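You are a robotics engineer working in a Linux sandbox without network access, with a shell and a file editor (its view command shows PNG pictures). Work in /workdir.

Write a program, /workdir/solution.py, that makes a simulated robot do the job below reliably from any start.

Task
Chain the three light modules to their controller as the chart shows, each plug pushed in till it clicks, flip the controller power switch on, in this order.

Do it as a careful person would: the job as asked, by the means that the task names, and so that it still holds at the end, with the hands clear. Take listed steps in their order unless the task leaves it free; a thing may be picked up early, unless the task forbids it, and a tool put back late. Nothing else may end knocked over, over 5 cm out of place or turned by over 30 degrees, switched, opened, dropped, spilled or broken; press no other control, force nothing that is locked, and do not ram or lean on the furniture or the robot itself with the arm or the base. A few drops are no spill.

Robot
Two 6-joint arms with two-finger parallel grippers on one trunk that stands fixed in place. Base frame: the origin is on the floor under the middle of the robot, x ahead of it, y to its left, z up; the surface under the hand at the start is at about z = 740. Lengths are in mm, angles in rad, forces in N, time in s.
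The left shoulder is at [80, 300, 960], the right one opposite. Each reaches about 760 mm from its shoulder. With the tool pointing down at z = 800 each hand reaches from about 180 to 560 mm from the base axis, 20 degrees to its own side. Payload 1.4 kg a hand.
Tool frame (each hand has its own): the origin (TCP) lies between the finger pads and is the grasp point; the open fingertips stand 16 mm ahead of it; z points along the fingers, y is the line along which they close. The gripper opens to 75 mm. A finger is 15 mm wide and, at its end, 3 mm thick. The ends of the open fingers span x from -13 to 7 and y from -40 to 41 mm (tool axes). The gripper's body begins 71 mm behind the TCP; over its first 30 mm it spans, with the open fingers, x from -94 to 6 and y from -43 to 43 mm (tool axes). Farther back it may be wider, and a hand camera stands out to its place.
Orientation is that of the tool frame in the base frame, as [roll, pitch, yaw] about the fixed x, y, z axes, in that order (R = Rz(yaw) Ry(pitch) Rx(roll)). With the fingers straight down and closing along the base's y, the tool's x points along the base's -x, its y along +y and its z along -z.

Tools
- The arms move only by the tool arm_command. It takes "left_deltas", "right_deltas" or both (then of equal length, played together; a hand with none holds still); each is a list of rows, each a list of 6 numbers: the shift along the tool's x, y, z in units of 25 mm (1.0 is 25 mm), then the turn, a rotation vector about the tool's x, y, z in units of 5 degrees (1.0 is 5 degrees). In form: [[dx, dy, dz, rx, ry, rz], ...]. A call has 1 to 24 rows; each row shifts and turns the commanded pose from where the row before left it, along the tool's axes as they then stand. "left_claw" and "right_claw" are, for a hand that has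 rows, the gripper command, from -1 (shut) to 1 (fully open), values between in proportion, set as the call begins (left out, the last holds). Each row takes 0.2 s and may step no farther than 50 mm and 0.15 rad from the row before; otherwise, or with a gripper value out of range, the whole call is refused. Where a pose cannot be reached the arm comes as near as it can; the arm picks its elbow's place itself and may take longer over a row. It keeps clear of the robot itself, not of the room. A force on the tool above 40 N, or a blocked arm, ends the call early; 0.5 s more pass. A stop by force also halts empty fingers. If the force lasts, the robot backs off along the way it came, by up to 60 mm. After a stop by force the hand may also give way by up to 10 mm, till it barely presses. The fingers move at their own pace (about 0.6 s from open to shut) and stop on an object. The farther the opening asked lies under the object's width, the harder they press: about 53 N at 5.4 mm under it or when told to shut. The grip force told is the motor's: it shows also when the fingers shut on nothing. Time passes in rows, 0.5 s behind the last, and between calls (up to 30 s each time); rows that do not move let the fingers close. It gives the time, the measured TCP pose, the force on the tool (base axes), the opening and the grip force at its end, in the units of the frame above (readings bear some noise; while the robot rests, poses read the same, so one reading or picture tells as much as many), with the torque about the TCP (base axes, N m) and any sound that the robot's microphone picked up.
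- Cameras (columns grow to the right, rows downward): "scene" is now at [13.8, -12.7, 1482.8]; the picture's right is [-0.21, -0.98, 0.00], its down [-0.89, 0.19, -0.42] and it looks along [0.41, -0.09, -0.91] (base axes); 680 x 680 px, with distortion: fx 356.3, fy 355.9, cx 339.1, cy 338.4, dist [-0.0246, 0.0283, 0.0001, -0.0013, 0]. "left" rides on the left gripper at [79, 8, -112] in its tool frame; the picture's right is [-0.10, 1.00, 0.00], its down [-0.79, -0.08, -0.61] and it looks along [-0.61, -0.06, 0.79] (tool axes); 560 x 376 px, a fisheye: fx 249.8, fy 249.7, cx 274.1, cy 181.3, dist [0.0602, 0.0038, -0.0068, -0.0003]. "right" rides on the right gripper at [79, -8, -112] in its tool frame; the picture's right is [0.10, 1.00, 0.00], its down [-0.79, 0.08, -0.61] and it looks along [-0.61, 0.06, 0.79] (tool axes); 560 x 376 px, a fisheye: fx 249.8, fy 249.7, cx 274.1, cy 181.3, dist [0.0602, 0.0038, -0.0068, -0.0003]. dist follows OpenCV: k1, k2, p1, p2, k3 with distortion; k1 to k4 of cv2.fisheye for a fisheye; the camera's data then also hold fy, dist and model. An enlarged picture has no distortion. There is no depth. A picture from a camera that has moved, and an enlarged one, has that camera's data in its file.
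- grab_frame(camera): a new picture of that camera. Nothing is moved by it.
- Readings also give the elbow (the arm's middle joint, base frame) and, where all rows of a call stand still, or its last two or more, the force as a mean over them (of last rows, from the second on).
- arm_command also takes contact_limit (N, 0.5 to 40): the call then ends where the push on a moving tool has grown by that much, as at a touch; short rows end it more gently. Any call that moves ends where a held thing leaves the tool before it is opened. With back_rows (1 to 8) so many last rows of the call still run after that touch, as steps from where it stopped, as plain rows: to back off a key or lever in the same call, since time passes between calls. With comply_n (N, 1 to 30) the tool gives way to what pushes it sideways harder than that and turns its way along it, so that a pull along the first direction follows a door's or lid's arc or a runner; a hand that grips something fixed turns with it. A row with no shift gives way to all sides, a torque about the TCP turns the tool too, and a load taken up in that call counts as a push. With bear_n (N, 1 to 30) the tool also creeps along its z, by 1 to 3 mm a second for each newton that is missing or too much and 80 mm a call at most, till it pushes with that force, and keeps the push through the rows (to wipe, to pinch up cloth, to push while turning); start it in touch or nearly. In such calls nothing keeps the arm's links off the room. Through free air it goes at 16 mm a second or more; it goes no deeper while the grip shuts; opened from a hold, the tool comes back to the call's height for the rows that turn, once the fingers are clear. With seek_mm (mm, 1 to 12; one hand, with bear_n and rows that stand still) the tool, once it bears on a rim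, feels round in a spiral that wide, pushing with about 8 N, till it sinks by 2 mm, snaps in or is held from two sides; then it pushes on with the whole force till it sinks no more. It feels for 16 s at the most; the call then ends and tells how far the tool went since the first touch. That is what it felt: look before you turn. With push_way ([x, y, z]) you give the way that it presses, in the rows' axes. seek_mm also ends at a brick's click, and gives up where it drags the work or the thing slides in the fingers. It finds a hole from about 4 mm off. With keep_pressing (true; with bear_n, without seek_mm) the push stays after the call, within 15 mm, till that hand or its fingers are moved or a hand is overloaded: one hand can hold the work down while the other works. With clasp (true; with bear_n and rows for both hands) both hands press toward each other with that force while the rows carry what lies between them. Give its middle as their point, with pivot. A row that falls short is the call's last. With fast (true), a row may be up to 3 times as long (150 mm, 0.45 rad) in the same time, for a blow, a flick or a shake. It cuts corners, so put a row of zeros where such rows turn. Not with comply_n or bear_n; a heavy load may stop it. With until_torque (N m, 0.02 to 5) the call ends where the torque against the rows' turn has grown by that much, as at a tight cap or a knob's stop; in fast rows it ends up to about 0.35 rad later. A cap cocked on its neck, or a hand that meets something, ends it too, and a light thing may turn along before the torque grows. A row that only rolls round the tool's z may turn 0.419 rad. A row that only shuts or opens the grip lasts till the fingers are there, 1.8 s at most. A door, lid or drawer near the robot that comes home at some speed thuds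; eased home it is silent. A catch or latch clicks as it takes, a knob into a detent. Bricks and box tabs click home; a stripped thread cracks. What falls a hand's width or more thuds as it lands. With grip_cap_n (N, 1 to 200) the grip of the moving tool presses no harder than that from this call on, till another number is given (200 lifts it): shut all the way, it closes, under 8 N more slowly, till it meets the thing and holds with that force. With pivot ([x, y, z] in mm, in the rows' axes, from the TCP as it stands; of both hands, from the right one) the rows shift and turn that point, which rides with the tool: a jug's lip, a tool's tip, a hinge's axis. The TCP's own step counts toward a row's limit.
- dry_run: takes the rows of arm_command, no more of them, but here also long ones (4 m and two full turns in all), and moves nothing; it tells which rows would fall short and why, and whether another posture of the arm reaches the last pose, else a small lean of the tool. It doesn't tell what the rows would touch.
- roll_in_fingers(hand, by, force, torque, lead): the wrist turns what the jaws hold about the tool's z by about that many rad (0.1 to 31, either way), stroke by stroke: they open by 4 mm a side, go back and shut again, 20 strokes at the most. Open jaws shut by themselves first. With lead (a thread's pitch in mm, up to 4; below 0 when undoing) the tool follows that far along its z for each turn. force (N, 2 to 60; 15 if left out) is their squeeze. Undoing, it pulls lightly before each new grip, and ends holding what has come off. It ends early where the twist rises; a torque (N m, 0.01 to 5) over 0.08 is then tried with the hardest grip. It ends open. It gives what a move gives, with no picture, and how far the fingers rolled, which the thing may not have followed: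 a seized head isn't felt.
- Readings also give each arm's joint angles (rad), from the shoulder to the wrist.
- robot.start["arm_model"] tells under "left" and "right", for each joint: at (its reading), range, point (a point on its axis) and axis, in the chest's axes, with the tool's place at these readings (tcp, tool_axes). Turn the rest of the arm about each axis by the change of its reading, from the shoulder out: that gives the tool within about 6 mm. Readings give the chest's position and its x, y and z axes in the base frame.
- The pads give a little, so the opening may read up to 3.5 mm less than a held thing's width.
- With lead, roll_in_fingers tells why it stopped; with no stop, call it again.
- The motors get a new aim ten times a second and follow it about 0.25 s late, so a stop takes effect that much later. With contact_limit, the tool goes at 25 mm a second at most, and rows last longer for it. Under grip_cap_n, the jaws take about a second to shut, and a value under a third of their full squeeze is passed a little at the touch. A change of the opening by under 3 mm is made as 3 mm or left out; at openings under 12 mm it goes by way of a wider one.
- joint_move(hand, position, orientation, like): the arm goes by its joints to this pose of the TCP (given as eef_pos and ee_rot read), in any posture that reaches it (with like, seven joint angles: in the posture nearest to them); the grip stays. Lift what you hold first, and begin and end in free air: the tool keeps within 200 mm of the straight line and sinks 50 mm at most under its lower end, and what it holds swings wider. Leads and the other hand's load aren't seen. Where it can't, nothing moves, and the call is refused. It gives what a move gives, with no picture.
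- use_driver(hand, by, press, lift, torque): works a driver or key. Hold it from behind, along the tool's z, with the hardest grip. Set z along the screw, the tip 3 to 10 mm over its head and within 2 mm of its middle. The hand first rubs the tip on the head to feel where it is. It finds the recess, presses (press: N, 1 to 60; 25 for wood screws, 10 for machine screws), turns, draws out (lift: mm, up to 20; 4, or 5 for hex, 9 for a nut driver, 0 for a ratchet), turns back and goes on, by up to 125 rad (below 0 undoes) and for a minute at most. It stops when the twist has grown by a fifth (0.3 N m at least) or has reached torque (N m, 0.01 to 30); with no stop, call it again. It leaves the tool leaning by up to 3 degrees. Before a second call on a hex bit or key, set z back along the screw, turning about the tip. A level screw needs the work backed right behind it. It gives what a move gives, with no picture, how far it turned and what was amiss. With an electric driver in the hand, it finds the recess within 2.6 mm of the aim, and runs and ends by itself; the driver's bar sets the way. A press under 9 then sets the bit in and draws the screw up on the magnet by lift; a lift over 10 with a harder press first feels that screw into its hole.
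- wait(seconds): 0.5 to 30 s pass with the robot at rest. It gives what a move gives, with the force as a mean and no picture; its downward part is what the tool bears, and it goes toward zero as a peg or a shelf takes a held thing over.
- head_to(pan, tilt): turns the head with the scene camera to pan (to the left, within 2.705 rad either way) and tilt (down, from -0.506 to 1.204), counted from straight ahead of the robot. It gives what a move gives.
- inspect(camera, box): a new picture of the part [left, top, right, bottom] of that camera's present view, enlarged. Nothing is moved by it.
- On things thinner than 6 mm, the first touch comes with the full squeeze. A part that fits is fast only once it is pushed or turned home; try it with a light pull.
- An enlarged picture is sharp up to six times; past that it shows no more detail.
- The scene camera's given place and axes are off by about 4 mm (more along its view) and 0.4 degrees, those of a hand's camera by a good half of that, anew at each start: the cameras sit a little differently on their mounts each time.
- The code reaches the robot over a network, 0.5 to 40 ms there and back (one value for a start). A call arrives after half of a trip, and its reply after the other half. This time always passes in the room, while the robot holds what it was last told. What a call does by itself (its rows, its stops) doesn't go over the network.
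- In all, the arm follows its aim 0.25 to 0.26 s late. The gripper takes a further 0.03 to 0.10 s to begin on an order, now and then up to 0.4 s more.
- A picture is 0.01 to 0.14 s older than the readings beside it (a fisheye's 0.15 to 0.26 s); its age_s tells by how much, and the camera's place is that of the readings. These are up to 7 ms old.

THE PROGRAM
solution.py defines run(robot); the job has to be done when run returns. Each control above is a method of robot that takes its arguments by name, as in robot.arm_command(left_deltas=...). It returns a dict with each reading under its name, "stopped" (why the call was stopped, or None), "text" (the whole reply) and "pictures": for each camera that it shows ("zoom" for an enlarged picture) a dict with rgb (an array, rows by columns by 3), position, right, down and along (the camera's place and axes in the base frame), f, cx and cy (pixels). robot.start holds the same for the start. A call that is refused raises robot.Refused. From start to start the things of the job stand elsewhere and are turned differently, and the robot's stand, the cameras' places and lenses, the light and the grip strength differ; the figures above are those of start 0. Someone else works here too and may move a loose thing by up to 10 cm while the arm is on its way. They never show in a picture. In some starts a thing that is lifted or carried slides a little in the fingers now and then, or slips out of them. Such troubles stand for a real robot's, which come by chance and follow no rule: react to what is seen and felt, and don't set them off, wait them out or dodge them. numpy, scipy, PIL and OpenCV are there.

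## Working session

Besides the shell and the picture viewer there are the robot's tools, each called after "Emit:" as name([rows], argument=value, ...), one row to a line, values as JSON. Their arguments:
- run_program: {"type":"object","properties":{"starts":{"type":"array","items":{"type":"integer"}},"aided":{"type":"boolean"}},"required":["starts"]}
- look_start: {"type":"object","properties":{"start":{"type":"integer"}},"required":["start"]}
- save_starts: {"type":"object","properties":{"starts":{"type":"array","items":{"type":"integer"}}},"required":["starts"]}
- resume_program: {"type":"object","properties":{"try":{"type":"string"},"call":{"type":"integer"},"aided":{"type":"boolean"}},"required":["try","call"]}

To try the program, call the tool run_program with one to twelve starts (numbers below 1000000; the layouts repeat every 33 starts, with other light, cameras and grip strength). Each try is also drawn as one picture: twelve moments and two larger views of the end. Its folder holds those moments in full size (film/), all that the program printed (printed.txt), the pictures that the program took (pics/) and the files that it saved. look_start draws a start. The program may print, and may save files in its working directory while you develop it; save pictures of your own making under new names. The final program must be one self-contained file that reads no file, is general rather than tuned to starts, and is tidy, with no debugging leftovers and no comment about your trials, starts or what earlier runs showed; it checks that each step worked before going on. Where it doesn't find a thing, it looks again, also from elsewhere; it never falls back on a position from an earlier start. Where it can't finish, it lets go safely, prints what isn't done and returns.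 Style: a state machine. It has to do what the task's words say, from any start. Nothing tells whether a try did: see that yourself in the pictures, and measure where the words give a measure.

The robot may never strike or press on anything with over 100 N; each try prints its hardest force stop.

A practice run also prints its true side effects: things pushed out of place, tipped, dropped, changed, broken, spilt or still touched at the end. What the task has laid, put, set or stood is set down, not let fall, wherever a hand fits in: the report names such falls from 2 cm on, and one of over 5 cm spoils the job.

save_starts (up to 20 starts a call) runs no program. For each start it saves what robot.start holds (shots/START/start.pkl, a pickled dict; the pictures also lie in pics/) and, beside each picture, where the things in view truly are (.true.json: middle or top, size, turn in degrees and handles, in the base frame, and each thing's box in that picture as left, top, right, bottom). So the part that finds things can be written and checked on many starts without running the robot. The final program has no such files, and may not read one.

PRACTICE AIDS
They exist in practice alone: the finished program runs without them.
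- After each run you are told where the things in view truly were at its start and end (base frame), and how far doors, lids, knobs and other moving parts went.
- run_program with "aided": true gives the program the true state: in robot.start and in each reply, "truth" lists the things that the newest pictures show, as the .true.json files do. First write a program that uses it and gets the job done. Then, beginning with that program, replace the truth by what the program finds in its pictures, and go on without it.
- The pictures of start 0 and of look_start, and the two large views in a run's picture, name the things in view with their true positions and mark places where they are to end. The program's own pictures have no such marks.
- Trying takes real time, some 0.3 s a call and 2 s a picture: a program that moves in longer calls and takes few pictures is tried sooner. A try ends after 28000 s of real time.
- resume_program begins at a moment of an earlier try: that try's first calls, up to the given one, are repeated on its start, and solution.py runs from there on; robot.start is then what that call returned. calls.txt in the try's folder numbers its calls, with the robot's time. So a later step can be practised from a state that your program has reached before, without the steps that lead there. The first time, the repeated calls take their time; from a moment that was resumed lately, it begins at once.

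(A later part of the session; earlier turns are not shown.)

```bash
cd /workdir && wc -l src/*.py && ls dev runs | head -150
```

```text
  235 src/a_geom.py
  295 src/b_parts.py
  183 src/c_arm.py
  318 src/d_plan.py
  334 src/e_job.py
 1365 total
dev:
a.py
an1.py
base.py
cal.pkl
calib.py
calplug.py
ed.py
exp.py
lib.py
model.py
mont.py
o1.py
o10.py
o11.py
o12.py
o13.py
o2.py
o3.py
o4.py
o5.py
o6.py
o7.py
o8.py
o9.py
p1.py
p2.py
p3.py
p4.py
p5.py
p6.py
p7.py
p8.py
p9.py
pic.py
plot.py
sum.py
t1.py
t10.py
t11.py
t12.py
t13.py
t2.py
t3.py
t4.py
t5.py
t6.py
t7.py
t8.py
t9.py
tail.py
top.py
vis.py
x1.py
x2.py
x30.py
x31.py
x32.py

runs:
003_start30
004_start30
005_start30
006_start0
007_start0
008_start14
008_start19
009_start14
010_start14
011_start14
012_start14
012_start47
012_start80
013_start47
014_start1
014_start13
014_start17
014_start2
014_start21
014_start24
014_start27
014_start3
014_start31
014_start32
014_start5
014_start8
015_start0
015_start13
015_start19
015_start21
015_start26
015_start30
016_start0
016_start21
017_start0
017_start19
017_start30
018_start0
018_start19
018_start30
019_start19
020_start0
020_start19
020_start30
021_start0
022_start0
023_start0
024_start0
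025_start0
026_start0
026_start13
026_start2
026_start26
026_start4
026_start8
027_start2
027_start4
027_start50
027_start54
027_start64
027_start65
028_start2
029_start2
030_start2
031_start100
031_start102
031_start104
031_start105
031_start122
031_start123
031_start127
031_start128
032_start105
033_start103
033_start108
033_start110
033_start112
033_start114
033_start138
```

```bash
cd /workdir && cat src/d_plan.py
```

```text
# ---------------------------------------------------------------- planning, in the bench frame (the rail frame at bench level)

PLUG_GRASP = shift(-9.5, 0, 10.5) @ tool(0, 38)       # the tool in the plug frame
PLUG_Z = 7.0
HANG = 190.0            # from the middle of the cord to the tips
SPREAD = 38.0           # from the middle line of a laid lead to each plug
CARRY_CLEARANCE = 42.0
RAIL_TOP = 88.0
BENCH_SPAN = (-790, 290)
SLIDES = cuboid((0, -20, 20), (0, -40, 40), (0, -20, 20, -40, 40))[1:]     # shift in x and y, and turn in degrees


def gripper_points():
    corners = np.array([[6.5, 14, 16], [-6, 14, 16], [-53, 25, -33], [-73, 43, -42], [-94, 43, -71], [-94, 43, -110]])
    edge = np.vstack([np.linspace(a, b, 5) for a, b in zip(corners, corners[1:])])
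    rest = [[6, 43, -71], [6, 30, -35], [94, 23, -97], [94, 23, -127]]
    return np.vstack([edge, rest]) * np.array([[[1, 1, 1]], [[1, -1, 1]]])


GRIPPER = gripper_points().reshape(-1, 3)


def clears_rail(pose, margin=10.0, top=RAIL_TOP):
    x, _, z = apply(pose, GRIPPER).T
    return not np.any((x > -margin) & (z < top + margin))


def direction(degrees):
    return np.array([math.cos(math.radians(degrees)), math.sin(math.radians(degrees))])


class Spot:
    """A place to lay a lead: the point between its tips, the way they face, and how unwelcome the place is."""

    def __init__(self, tips, facing, cost=0.0, spread=SPREAD):
        self.tips, self.facing, self.cost, self.spread = np.array(tips, float), facing, cost, spread

    def places(self, behind, across):
        return self.tips + cuboid(behind, across, [0])[:, :2] @ [-direction(self.facing), direction(self.facing + 90)]

    def plugs(self):
        return self.places(np.arange(5, 55, 8), (-self.spread, self.spread))

    def whole(self):
        return self.places(np.arange(0, HANG, 8), (-self.spread, 0, self.spread))

    def hold(self):
        return Hold(self.places([HANG - 8], [0])[0], self.facing + 90, self.facing, HANG)


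class Hold:
    """A point to pinch a cord at, the cord's heading there, the side to which the latches will face when it hangs,
    and how far it will hang."""

    def __init__(self, point, heading, facing, hang, cost=0.0, line=None):
        self.point, self.heading, self.facing, self.hang, self.cost, self.line = point, heading, facing, hang, cost, line


def spots_before(y, x=-17):
    """Spots from which plugs can be taken to the sockets round y."""
    return [Spot([x - 0.9 * abs(facing), y + aside], facing, 0.6 * abs(aside) + 1.5 * abs(facing))
            for aside in (0, -25, 25, -50, 50) for facing in (0, -15, 15, -30, 30)]


def spare_spots():
    ys = np.arange(*BENCH_SPAN, 35)
    spots = [Spot([-17, y], 0) for y in ys] + [Spot([-108, y], facing, 45) for y in ys for facing in (90, -90)]
    return [spot for spot in spots if BENCH_SPAN[0] < spot.whole()[:, 1].min() and spot.whole()[:, 1].max() < BENCH_SPAN[1]]


class Carry:
    """One hand's way of lifting a lead by its cord and laying it down on a spot, latches up."""

    LEAN_COSTS = {0: 0, 10: 15, -10: 15, 22: 55, -22: 40}      # upright fingers get farthest under the cord

    def __init__(self, hand, bench, link, hold, reverse, lean):
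        self.hand, self.bench, self.link, self.hold = hand, bench, link, hold
        self.heading, self.lean = hold.heading + reverse, lean
        self.cost = hold.cost + self.LEAN_COSTS[lean]
        self.shoulder = apply(inverse(bench), hand.arm.points[0])[:2]
        self.grasp = self.pose(hold.point, 0, self.heading, 0)
        self.lift = self.transit = self.lay = None

    def pose(self, point, height, heading, bank):
        """The fingertips at a point; the tool banks away from the shoulder about the cord, for reach."""
        bank *= math.sin(math.radians(bearing(point - self.shoulder) - heading))
        return (self.bench @ shift(*point, height) @ turn("z", heading) @ turn("x", bank) @ tool(0, self.lean)
                @ shift(-min(6, max(-6, self.lean / 4)), 0, -16))

    def tilted(self, angle):
        """The grasp tilted about the cord, so that the finger nearer to the bench's edge rises."""
        axis = self.bench[:3, :2] @ direction(self.heading % 180)
        return nudged(self.grasp, np.r_[angle * axis, 0, 0, 0], apply(self.bench, [*self.hold.point, 0]))

    def can_grasp(self):
        return self.hand.arm.reaches([self.grasp, shift(z=70) @ self.grasp]) and clears_rail(inverse(self.bench) @ self.grasp)

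    def price(self, spot, bank):
        return self.cost + spot.cost + 0.3 * bank

    def routed(self, spot, bank):
        """A copy with the lift, the transit and the laying down laid out; None if the arm cannot follow them."""
        hang, ahead, least = self.hold.hang, direction(spot.facing), wrap(spot.facing - self.hold.facing)
        top, heading = hang + CARRY_CLEARANCE, self.heading + least
        if not self.hand.arm.reaches([self.pose(spot.tips, hang - 8, heading, bank)]):
            return None
        first, last = np.clip(self.hold.point, [-140, -np.inf], [-90, np.inf]), spot.tips - 50 * ahead
        carry = copy.copy(self)
        carry.cost = self.price(spot, bank)
        carry.spot, carry.bank = spot, bank  #DBG
        carry.lift = [self.pose(self.hold.point, 40, self.heading, 0), self.pose(first, top, self.heading, bank)]
        carry.lay = [self.pose(spot.tips - 35 * ahead, hang + 8, heading, bank)]
        carry.lay += [self.pose(spot.tips - (hang - 8) * math.sin(a) * ahead, 14 + (hang - 22) * math.cos(a), heading,
                                bank * (0.5 + 0.5 * math.cos(a))) for a in np.linspace(0, math.pi / 2, 7)]
        for swing in (least, least - math.copysign(360, least))[:len(self.link.open)]:
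            carry.transit = [self.pose(first + part * (last - first), top, self.heading + part * swing, bank)
                             for part in np.linspace(0, 1, 7)[1:]]
            if self.hand.arm.reaches(carry.transit + carry.lift + carry.lay + [between(*carry.lift, 0.5)]):
                return carry if clears_rail(inverse(self.bench) @ carry.lay[-1]) else None
        return None

    def slid(self, move):
        """A copy that only slides the lead, with its plugs on the bench; None if the arm cannot follow."""
        carry, start, end = copy.copy(self), self.hold.point, apply_flat(move, self.hold.point)
        heading = self.heading + bearing(move[:, 0])
        carry.lift = [self.pose(start, 25, self.heading, 0)]
        carry.transit, carry.lay = ([self.pose(end, height, heading, 0)] for height in (25, 6))
        carry.spot, carry.bank = Spot(end - start, 999 + round(bearing(move[:, 0]))), 0; carry.move = move  #DBG
        reached = self.hand.arm.reaches(carry.transit + carry.lay)
        return carry if reached and clears_rail(inverse(self.bench) @ carry.lay[0]) else None


class Link:
    """A lead and the two sockets that it is to join."""

    def __init__(self, colour, sockets):
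        self.colour, self.sockets, self.open = colour, sockets, list(sockets)
        self.roll = 0       # in degrees, of a plug that was seen not to lie latch up
        self.spots = spots_before(np.mean(sockets))
        self.zone = Spot([0, np.mean(sockets)], 0, spread=(sockets[0] - sockets[1]) / 2).whole()


class Pick:
    """A plug to be taken to a socket, or one that sticks in it already."""

    def __init__(self, hand, link, plug, socket, sticking=False):
        self.hand, self.link, self.plug, self.socket, self.sticking = hand, link, plug, socket, sticking
        self.partner = None     # the lead's other plug, while that is loose too


def gap(points, others):
    return cdist(points, others).min() if len(others) else np.inf


class Planner:
    """Chooses the next thing to do from one look at the bench."""

    NO_WAY = 400.0

    def __init__(self, hands, bench, links, pictures):
        self.hands, self.bench, self.links = hands, bench, links
        view = TopView(pictures, bench @ shift(z=PLUG_Z), (-270, 0), (BENCH_SPAN[0] - 60, BENCH_SPAN[1] + 60))
        self.leads = {link: Lead(view, link.colour) for link in links}
        self.filled = [y for link in links for y in link.sockets if sits_in(pictures, link.colour, bench @ shift(0, y, -BENCH_Z))]
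        for link in links:
            if len(self.leads[link].plugs) > len(link.open):
                link.open = [y for y in link.sockets if y in link.open or y not in self.filled]
        self.loose = [link for link in links if len(link.open) == 2]
        self.lines = {link: self.line(link) for link in links if link.open}

    def line(self, link):
        """The cord's line from the plug that is home, or else from one on the bench."""
        lead = self.leads[link]
        ends = [np.array([-20, y]) for y in link.sockets if y not in link.open] or lead.plugs
        return lead.cord(*ends) if ends and len(lead.points) else np.empty((0, 2))

    def others(self, link, among):
        return np.vstack([np.empty((0, 2))] + [self.leads[other].points for other in among if other is not link])

    def has_room(self, link):
        return gap(link.zone, self.others(link, self.loose)) > 10

    def under(self, link, other):
        """Whether the other lead covers this one's cord somewhere."""
        line = self.lines[link]
        return other is not link and (self.leads[other].shows(line) & ~self.leads[link].shows(line)).sum() > 1

    def pinned(self, link):
        return any(self.under(link, other) and not self.under(other, link) for other in self.loose)

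    def next_pick(self):
        for link in sorted(self.links, key=lambda link: len(link.open)):
            plugs = self.leads[link].plugs
            sticking = [y for y in link.open if y in self.filled]
            if sticking and len(plugs) < len(link.open):
                return self.handed(link, shift(8 - TIP, sticking[0], -BENCH_Z), sticking[0], sticking=True)
            if link.open and len(plugs) == len(link.open) and not link.roll \
                    and (link not in self.loose or self.has_room(link) and not self.pinned(link)):
                picks = [self.pick(link, plug, socket) for plug, socket in zip(plugs, link.open)]
                if all(picks):
                    crowding = [max(0, 70 - abs(other[1] - socket)) for other, socket in zip(plugs[::-1], link.open)]
                    first, *rest = (picks[i] for i in np.argsort([2 * crowd - 2 * plug[0] for crowd, plug in zip(crowding, plugs)]))
                    first.partner = rest[0] if rest else None
                    return first
        return None

    def pick(self, link, plug, socket):
        x, y, heading = plug
        pose = shift(x, y, PLUG_Z) @ turn("z", heading) @ shift(3)
        fingers = apply(pose, cuboid((-10, 0, 10), (-18, -12, 12, 18), [0]))[:, :2]
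        plugged = cuboid(np.arange(-80, 0, 10), self.filled, [0]).reshape(-1, 3)[:, :2]
        if abs(heading) > 70 or abs(y - socket) > 130 or not clears_rail(pose @ PLUG_GRASP, 5) \
                or gap(fingers, self.others(link, self.links)) < 4 or gap(fingers, plugged) < 15:
            return None
        return self.handed(link, pose, socket)

    def handed(self, link, pose, socket, sticking=False):
        stations = [pose, shift(z=90) @ pose] + [shift(depth - TIP, socket, -BENCH_Z) for depth in (-35, HOME_DEPTH)]
        for hand in sorted(self.hands, key=lambda hand: norm(hand.arm.points[0] - apply(self.bench, [0, socket, 0]))):
            if hand.arm.reaches([self.bench @ station @ PLUG_GRASP for station in stations]):
                return Pick(hand, link, self.bench @ pose, socket, sticking)
        return None

    def next_carry(self):
        """Fetches in a lead that hangs off the bench, or a lead's last plug. Else brings a lead before its sockets;
        failing that, out of another's way, nearer to them, or to where its middle can be taken."""
        grasps = {link: self.grasps(link, self.holds(link)) for link in self.lines}
        for link in self.lines:
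            spots = []
            if link not in self.loose:
                spots = spots_before(link.open[0], -50)
            elif len(self.leads[link].plugs) < 2 and not self.pinned(link):
                spots = self.free(link, spare_spots())
            if carry := self.carry(grasps[link], spots):
                return carry
        movable = [link for link in self.loose if not self.pinned(link)]
        direct = [self.carry(grasps[link], self.free(link, link.spots)) for link in movable if self.has_room(link)]
        if any(direct):
            return min(filter(None, direct), key=lambda carry: carry.cost)
        options = [option for link in movable for way in (self.detours, self.slides) for option in way(link, grasps[link])]
        return min(options, key=lambda option: option[0], default=(0, None))[1]

    def holds(self, link, most_aside=15, move=np.eye(4)):
        """A loose lead has to be held near its middle to hang evenly, one that is plugged in just behind its free plug.
        With a move, these are the holds that the lead would offer after it."""
        lead, others, holds = self.leads[link], self.others(link, self.links), []
        line, plugs = apply_flat(move, self.lines[link]), [apply_flat(move, plug) for plug in lead.plugs]
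        if len(line) < 60:
            return holds
        headings = np.unwrap(bearing(ndimage.gaussian_filter1d(line, 6, axis=0, order=1, mode="nearest").T), period=360)
        inward = math.copysign(90, headings[-20] - headings[20]) + (180 if link.roll == 180 else 0)
        middle = len(line) // 2 if len(plugs) == 2 else int(HANG - TIP)
        for i in range(middle % 15 + 15, len(line) - 8, 15):
            fingers = apply(shift(*line[i]) @ turn("z", headings[i]), cuboid((-8, 0, 8), (-15, -7, 7, 15), [0]))[:, :2]
            room, overhang, aside = gap(fingers, others), max(0, BENCH_EDGE + 10 - line[i, 0]), abs(i - middle)
            if room < 4 or overhang > 20 or gap(line[[i]], plugs) < 42 or not lead.shows(self.lines[link][i - 8:i + 9]).all():
                continue
            cost, stretch = 4 * max(0, 18 - room) + 4 * overhang, line[max(0, i - 70):i + 70]
            if link in self.loose and aside <= most_aside:
                holds.append(Hold(line[i], headings[i], headings[i] + inward, HANG + aside, cost + 1.5 * aside, stretch))
            elif link not in self.loose and i > 160:
                hang = min(len(line) - i + 13, 110) if plugs else 110
                holds.append(Hold(line[i], headings[i], headings[i], hang, cost + len(line) - i, stretch))
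        return holds

    def free(self, link, spots):
        others = self.others(link, self.links)
        return [spot for spot in spots if gap(spot.whole(), others) > 12 and gap(spot.plugs(), others) > 25]

    def grasps(self, link, holds):
        ways = itertools.product(self.hands, [self.bench], [link], holds, (0, 180), Carry.LEAN_COSTS)
        grasps = [carry for carry in itertools.starmap(Carry, ways) if carry.can_grasp()]
        least = min((carry.cost for carry in grasps), default=0)
        return [carry for carry in grasps if carry.cost < least + 100]

    @staticmethod
    def carry(grasps, spots):
        """The most welcome carry from one of the grasps to one of the spots, or None."""
        options = sorted(itertools.product(grasps, spots, (0, 25, 45, 60)), key=lambda option: Carry.price(*option))
        return next(filter(None, itertools.starmap(Carry.routed, options)), None)

    def detours(self, link, grasps):
        """Carries to spare spots, each with what it adds to the work."""
        def price(carry):
            return carry.cost if carry else self.NO_WAY

        rest, expected = set(self.loose) - {link}, self.has_room(link)
        hindered = {other for other in rest if gap(other.zone, self.leads[link].points) < 30 or self.under(other, link)}
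        waiting = {other for other in hindered if gap(other.zone, self.others(other, rest)) > 10}
        saved = price(self.carry(grasps, link.spots))
        for spot in self.free(link, spare_spots()) if hindered or expected else []:
            if first := self.carry(grasps, [spot]):
                second = self.carry(self.grasps(link, [spot.hold()]), link.spots)
                blocked = set() if expected and second else {other for other in rest if gap(other.zone, spot.whole()) < 35}
                useful = waiting - blocked or expected and second
                yield first.cost + price(second) - saved / 2 + 100 * len(blocked) + (0 if useful else self.NO_WAY), first

    def slides(self, link, grasps):
        """Slides after which the lead is easier to carry, each with what it adds to the work."""
        def price(ways):
            carry = self.carry(ways, spots)
            return carry.cost if carry else self.NO_WAY

        lead, others = self.leads[link], self.others(link, self.links)
        own = self.free(link, link.spots) if self.has_room(link) else []
        spots = own or self.free(link, spare_spots())[::3]
        handles, before = sorted(self.grasps(link, self.holds(link, 120)), key=lambda carry: carry.cost), price(grasps)
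        for x, y, degrees in SLIDES if handles else []:
            pivot = shift(*np.mean(lead.plugs, 0)[:2])
            move = shift(x, y) @ pivot @ turn("z", degrees) @ inverse(pivot)
            plugs, line = apply_flat(move, lead.plugs), apply_flat(move, self.lines[link])
            if gap(plugs, others) < 25 or plugs[:, 0].max() > -28 or line[:, 0].max() > -10:
                continue
            slide = next(filter(None, (carry.slid(move) for carry in handles)), None)
            after = price(self.grasps(link, self.holds(link, move=move))) if slide else self.NO_WAY
            risk = 0.3 * max(0, BENCH_EDGE + 60 - plugs[:, 0].min()) ** 2 + 3 * max(0, 10 - gap(line, others))
            if after < before - 40:
                yield (0 if own else 150) + 0.5 * after + 0.2 * (slide.cost + math.hypot(x, y, degrees)) + risk, slide
```

```bash
cd /workdir && cat src/e_job.py
```

```text
# ---------------------------------------------------------------- the job

VIEWPOINTS = ((0.0, 1.05), (-0.3, 1.0), (0.3, 1.0))     # pan and tilt of the head
PUSHES = (16, 28, 36, 46, 46)
PUSH_DIP = 11.0         # degrees; the push then runs from the pads to the tip and does not pitch the plug
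PITCHES = [turn("y", degrees) for degrees in (4, -4, 8, -8, 13, -13)]
DOWN = np.array([0.0, 0.0, -1.0])
PLUG_OPENING = 34.0
CORD_OPENING = 24.0
MOST_SETBACKS = 8
MOST_CARRIES = 20


class State(enum.Enum):
    ORIENT = enum.auto()
    SURVEY = enum.auto()
    PINCH = enum.auto()
    CARRY = enum.auto()
    PICK = enum.auto()
    ALIGN = enum.auto()
    PUSH = enum.auto()
    RELEASE = enum.auto()
    SWITCH = enum.auto()
    RECOVER = enum.auto()
    FINISH = enum.auto()


def require(condition, trouble):
    if not condition:
        raise Setback(trouble)


def d6(T): return np.r_[T[:3, 3], np.degrees(rotvec(T))]  #DBG
np.set_printoptions(precision=1, suppress=True, linewidth=200)  #DBG


class Job:
    """Each state is the method of its name; it returns the next state."""

    def __init__(self, robot):
        self.robot = robot
        self.hands = [Hand(robot, side) for side in ("left", "right")]
        self.viewpoints = itertools.cycle(VIEWPOINTS)
        self.scene = self.rail = self.bench = None
        self.links = []
        self.plan = self.hand = None    # the carry or pick under way, and its hand
        self.held = None                # the plug in the tool frame
        self.socket = None              # the socket's mouth, as the hand's camera sees it
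        self.way_down = []              # poses that set down what the hand holds
        self.switched_on = False
        self.setbacks = self.carries = self.entries = 0

    def say(self, *a):  #DBG
        h = self.hand  #DBG
        print('  ', *a, '' if h is None else '| #%d op%.1f %s %s' % (self.robot.calls, h.reading('opening'), (h.reply['stopped'] or '')[:55], ' '.join(l for l in h.reply['text'].splitlines() if l.startswith('heard'))))  #DBG

    def work(self):
        state = State.ORIENT
        state = getattr(self, 'resumed', state)  #DBG
        while state:
            try:
                dump(self, state)  #DBG
                state = getattr(self, state.name.lower())()
            except (Setback, self.robot.Refused) as trouble:
                print(f"{state.name.lower()}: {trouble}")
                self.setbacks += 1
                state = State.RECOVER if state is not State.RECOVER else State.FINISH

    def park(self):
        for hand in self.hands:
            if not hand.parked:
                hand.swing(PARK)
                hand.parked = True

    def zoom(self, points):
        return Picture(self.robot.inspect(camera="scene", box=self.scene.box(points))["pictures"]["zoom"])

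    def bench_pictures(self):
        return [self.zoom(cuboid((260, 640), (y - 210, y + 210), [BENCH_HEIGHT])) for y in (300, -80, -460)]

    def orient(self):
        self.park()
        pan, tilt = next(self.viewpoints)
        self.robot.head_to(pan=pan, tilt=tilt)
        self.scene = Picture(self.robot.grab_frame(camera="scene")["pictures"]["scene"])
        rail = find_rail(self.bench_pictures())
        require(rail is not None, "the modules are not in view")
        self.rail, self.bench = rail, rail @ shift(z=BENCH_Z)
        if not self.links:
            colours = read_chart(self.zoom(apply(self.bench, cuboid((200, 350), (-560, -20), (0, 260)))))
            require(colours, "the chart cannot be read")
            self.links = [Link(colour, sockets) for colour, sockets in zip(colours, LINKS)]
        return State.SURVEY

    def survey(self):
        self.park()
        planner = Planner(self.hands, self.bench, self.links, self.bench_pictures())
        TOPS.append(planner.leads[self.links[0]].view.rgb[::-1, ::-1].copy()); cv2.putText(TOPS[-1], str(self.robot.calls), (5, 30), 0, 1, (0, 0, 0), 2); cv2.imwrite('top.png', np.vstack(TOPS)[..., ::-1])  #DBG
        print('  ', [(l.colour[0], np.round(planner.leads[l].plugs).astype(int).tolist()) for l in self.links if l.open], planner.filled)  #DBG
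        if not any(link.open for link in self.links):
            return State.SWITCH
        self.plan = planner.next_pick() or (planner.next_carry() if self.carries < MOST_CARRIES else None)
        require(self.plan, "no lead can be taken as they lie")
        self.hand = self.plan.hand
        return State.PICK if isinstance(self.plan, Pick) else State.PINCH

    def pinch(self):
        """At the bench's edge the hand tilts, so that the outer finger closes above the edge; too much, and it passes over the cord."""
        hand, carry = self.hand, self.plan
        hold, colour = carry.hold, carry.link.colour
        print('  ', colour, hand.side, 'at', hold.point, 'facing %d hang %d lean %d bank %d cost %d ->' % (wrap(hold.facing), hold.hang, carry.lean, carry.bank, carry.cost), carry.spot.tips, carry.spot.facing)  #DBG
        plane, tilt = self.bench @ shift(z=CORD_RADIUS), 0.08 if hold.point[0] < BENCH_EDGE + 16 else 0
        hand.swing(hand.arm.posture(shift(z=110) @ carry.grasp), opening=CORD_OPENING)
        for change in (-0.1, 0.2, -0.3, 0):
            require(hand.approach(shift(z=40) @ carry.tilted(tilt), DOWN), "the hand did not get above the cord")
            move, share = find_cord(hand.look(apply(plane, [*hold.point, 0]), 110), colour, hold.line, plane, 35)
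            require(share > 0.55, "the cord is not where it was")
            grasp = shift(*plane[:3, :2] @ move) @ carry.tilted(tilt)
            hand.touch_down(grasp)
            z0 = d6(inverse(grasp) @ hand.pose)[:3]  #DBG
            hand.set_opening(12)
            hand.set_opening(0)
            self.say('cord', move, round(share, 2), 'down', z0, 'tilt %.2f' % tilt)  #DBG
            self.way_down, blocked = [shift(z=10) @ grasp], hand.reading("opening") > 6
            if not blocked and hand.line(shift(z=45) @ grasp, step=10) and self.holds_cord():
                return State.CARRY
            tilt += 0.1 if blocked else change
            self.way_down = []
            hand.set_opening(CORD_OPENING)
            hand.line(shift(z=60) @ grasp, step=15)
        raise Setback("the fingers missed the cord")

    def holds_cord(self):
        """Whether the cord shows at the fingertips, as wide as it is from that near."""
        hand = self.hand
        tips = apply(hand.pose, [0, 0, 14])
        picture = hand.look(tips, 30)
        width = 2 * CORD_RADIUS * picture.scale(tips)
        mask = colour_mask(picture.rgb, self.plan.link.colour).astype(np.uint8)
        wide = cv2.morphologyEx(mask, cv2.MORPH_OPEN, disc(int(0.8 * width)))
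        self.say('cord gap %.1f' % (gap(picture.project([tips]), np.argwhere(wide)[:, ::-1]) / width))  #DBG
        return 0.2 < hand.reading("opening") < 6 and gap(picture.project([tips]), np.argwhere(wide)[:, ::-1]) < 3 * width

    def carry(self):
        hand, carry = self.hand, self.plan
        self.carries += 1
        carry.link.roll = 0
        self.way_down = carry.lift[::-1] + self.way_down
        require(hand.line(*carry.lift, step=15), "the lift was stopped")
        self.zoom(hand.pose[:3, 3] + cuboid((-130, 130), (-130, 130), (-230, 0)))  #DBG
        self.way_down = carry.lay
        require(hand.line(*carry.transit, step=20), "the carry was stopped")
        require(self.holds_cord(), "the cord slipped out of the fingers")
        self.way_down = carry.lay[-1:]
        require(hand.line(*carry.lay, step=14), "the laying down was stopped")
        self.let_go(CORD_OPENING)
        return State.SURVEY

    def let_go(self, opening):
        hand = self.hand
        hand.set_opening(opening)
        self.way_down = []
        back = hand.aim @ shift(z=-35)
        hand.line(back, shift(z=70) @ back, step=15)

    def hover(self, pick):
        """Brings the open fingers over a plug. Gives the plug's pose, provided that its latch is up."""
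        self.hand = hand = pick.hand
        link, plug = pick.link, pick.plug
        hand.swing(hand.arm.posture(shift(z=90) @ plug @ PLUG_GRASP), opening=PLUG_OPENING)
        for height, reach in ((50, 42), (20, 12)):
            require(hand.approach(shift(z=height) @ plug @ PLUG_GRASP, DOWN), "the hand did not get above the plug")
            picture = hand.look(plug[:3, 3], 20 + reach)
            fits = {roll: PLUG.fit(picture, link.colour, plug @ turn("x", roll), reach) for roll in ROLLS}
            roll = max(ROLLS, key=lambda roll: fits[roll][1] + (0.02 if roll == 0 else 0))
            plug, share = fits[roll][0] @ turn("x", -roll), fits[roll][1]
            self.say('plug', d6(inverse(pick.plug) @ plug), ' '.join('%.2f' % fits[r][1] for r in ROLLS)) if height < 25 or share < .8 else 0  #DBG
            require(share > 0.45, "the plug is not where it was")
        link.roll = roll if share > 0.7 and not pick.sticking else 0
        require(not link.roll, "the plug does not lie latch up")
        return plug

    def pick(self):
        pick = self.plan
        print('  ', pick.link.colour, pick.hand.side, 'to', pick.socket, 'STICKING' * pick.sticking)  #DBG
        if pick.partner:
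            self.hover(pick.partner)
            self.hand.line(shift(z=60) @ self.hand.aim)
            if self.hand is not pick.hand:
                self.park()
        plug, hand = self.hover(pick), pick.hand
        for _ in range(3):
            hand.approach(plug @ PLUG_GRASP, DOWN, 15)
            plug, share = PLUG.fit(hand.look(plug[:3, 3], 35), pick.link.colour, plug, 10)
            require(share > 0.45, "the plug is not between the fingers")
            miss = apply(inverse(plug), hand.pose[:3, 3]) - PLUG_GRASP[:3, 3]
            self.say('miss', miss, round(share, 2))  #DBG
            if (abs(miss) < (3, 4, 2.5)).all():
                break
        hand.set_opening(0)
        require(12 < hand.reading("opening") < 18, "the fingers did not close on the plug's sides")
        self.held = inverse(hand.pose) @ plug
        self.held[1, 3] = hand.clicks = self.entries = 0
        self.socket = self.rail @ shift(y=pick.socket)
        if not pick.sticking:
            lifted = shift(*self.rail[:3, :3] @ [min(0, -30 - self.tip()[0, 3]), 0, 22]) @ hand.aim
            self.way_down = [self.tool_at(-40), lifted, shift(z=-18) @ lifted]
            require(hand.line(lifted, step=10), "the lift was stopped")
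            hand.lag = np.eye(4)
            require(hand.approach(self.tool_at(-30), self.socket[:3, 0]), "the plug did not get before its socket")
        self.measure(25)
        return State.ALIGN

    def tip(self):
        """The plug's tip in the socket's frame."""
        return inverse(self.socket) @ self.hand.pose @ self.held @ shift(TIP)

    def tool_at(self, depth):
        """The tool's pose with the plug in line with the socket and its tip that deep in it."""
        return self.socket @ shift(depth - TIP) @ inverse(self.held)

    def measure(self, reach=8):
        """Finds the plug in the fingers and its socket in the same pictures."""
        hand, y = self.hand, self.plan.socket
        require(hand.reading("opening") > 10, "the plug slipped out of the fingers")
        close = hand.look(apply(hand.pose @ self.held, [8, 0, 0]), 35)
        plug, share = HELD_PLUG.fit(close, self.plan.link.colour, hand.pose @ self.held, 8, (0.1, 5), PITCHES)
        s1 = share  #DBG
        require(share > 0.35, "the plug is not seen in the fingers")
        self.held = inverse(hand.pose) @ plug
        rail = self.socket @ shift(y=-y)
        seated = [rail @ shift(HOME_DEPTH - TIP, other) for link in self.links for other in link.sockets if other not in link.open]
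        hiding = [apply(pose, solid) for pose in seated + [plug] for solid in PLUG.solids]
        hiding += [apply(hand.pose @ shift(y=self.held[1, 3]), solid) for solid in hand.fingers()]
        wide = hand.look_at(apply(rail, cuboid([0], (y - 135, y + 135) if y else (-220, 30), (-20, 30))))
        rail, share = fit_rail([wide, close], rail, self.socket[:3, 3], (0.06, 10), reach, hiding)
        require(share > 0.45, "the socket is not in view")
        self.socket = rail @ shift(y=y)
        self.say('tip', d6(self.tip()), '%.2f %.2f' % (s1, share), 'H', d6(inverse(self.held) @ frame(PLUG_GRASP[:3, :3].T))[:5] if reach > 8 or self.tip()[0, 3] > 5 else '')  #DBG

    def align(self):
        """Brings the tip before the socket and then forward. On the rim it is slid toward the middle."""
        hand, slides = self.hand, 0
        self.entries += 1
        for _ in range(16 if self.entries < 4 else 0):
            tip = self.tip()
            depth, off, askew = tip[0, 3], abs(tip[1:3, 3]).max(), np.degrees(norm(rotvec(tip)))
            if depth > -0.8 and off < (2 if depth > 5 else 1.3):
                return State.PUSH
            if depth > -0.8 and off < 4.5 and askew < 4 and slides < 3:
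                slides += 1
                hand.line(shift(*self.socket[:3, :3] @ [1, *-1.3 * tip[1:3, 3]]) @ hand.aim, step=1.5)
            elif -8 < depth <= -0.8 and off < 2.3 and askew < 3:
                hand.line(self.tool_at(5) @ inverse(hand.pose) @ hand.aim, step=3)
            else:
                slides = 0
                hand.approach(self.tool_at(-4 if depth > -15 and off < 6 else -10), self.socket[:3, 0])
            self.measure()
        raise Setback("the plug did not find its socket")

    def push(self):
        """The plug is home when it has clicked, or when hard pushes leave it at full depth."""
        hand, full = self.hand, 0
        for force in PUSHES:
            line = self.socket @ shift(9) @ turn("y", PUSH_DIP)
            hand.press(self.tool_at(9), line[:3, 3], line[:3, 0], force)
            self.measure()
            depth, off = self.tip()[0, 3], abs(self.tip()[1:3, 3]).max()
            full = full + 1 if depth > HOME_DEPTH - 0.7 else 0
            if hand.clicks and depth > HOME_DEPTH - 3 or full > 2:
                self.plan.link.open.remove(self.plan.socket)
                return State.RELEASE
            if depth < 1.5 or off > 2.2 and depth < HOME_DEPTH - 3:
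                hand.approach(self.tool_at(-10), self.socket[:3, 0])
                self.measure()
                return State.ALIGN
        self.way_down = []
        raise Setback("the plug does not click")

    def release(self):
        self.hand.line(self.hand.pose, step=5)
        self.let_go(PLUG_OPENING)
        return State.SURVEY

    def switch(self):
        self.park()
        rocker = self.rail @ SWITCH
        self.hand = hand = min(self.hands, key=lambda hand: norm(hand.arm.points[0] - rocker[:3, 3]))

        def fingertip(height, ahead, lean):
            point = apply(rocker, [ahead - 11, 0, 2.5 + height])
            return frame(self.rail[:3, :3], point) @ tool(0, lean) @ shift(-6, 0, -16)

        lean = next((lean for lean in (20, 28, 36) if hand.arm.reaches([fingertip(height, 0, lean) for height in (0, 100)])), 44)
        hand.swing(hand.arm.posture(fingertip(100, 0, lean)), opening=0)
        for ahead, force in ((0, 10), (0, 18), (-3, 28), (3, 28), (0, 38)):
            for height, reach in ((35, 25), (12, 10)):
                require(hand.approach(fingertip(height, ahead, lean), DOWN), "the hand did not get above the switch")
                rocker, share = ROCKER.fit(hand.look(rocker[:3, 3], 25 + reach), "red", rocker, reach, (0.05, 10))
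                self.say('rocker', lean, d6(inverse(self.rail @ SWITCH) @ rocker), round(share, 2))  #DBG
                require(share > 0.4, "the switch is not in view")
            hand.clicks = 0
            hand.line(fingertip(-4, ahead, lean) @ hand.lag, step=4)
            self.say('touch')  #DBG
            if not hand.clicks:
                hand.press(hand.pose, apply(hand.pose, [6, 0, 16]), DOWN, force)
                self.say('press', force)  #DBG
            hand.line(shift(z=40) @ hand.aim, step=10)
            self.switched_on = lamp_is_lit(hand.look(rocker[:3, 3] + self.rail[:3, :3] @ LAMP, 20))
            if self.switched_on:
                hand.line(shift(z=60) @ hand.aim)
                self.park()
                return State.FINISH
        raise Setback("the switch does not flip")

    def recover(self):
        """Sets down what the hand may hold, and takes the hand away."""
        if self.hand and not self.hand.parked:
            if self.way_down:
                self.hand.line(*self.way_down, step=12)
            self.let_go(PLUG_OPENING)
        return State.ORIENT if self.setbacks < MOST_SETBACKS else State.FINISH

    def finish(self):
        for link in self.links:
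            if link.open:
                print(f"Not done: {len(link.open)} of the {link.colour} lead's plugs.")
        if not self.switched_on:
            print("Not done: the controller is not switched on.")
        return None


def run(robot):
    Job(robot).work()
```

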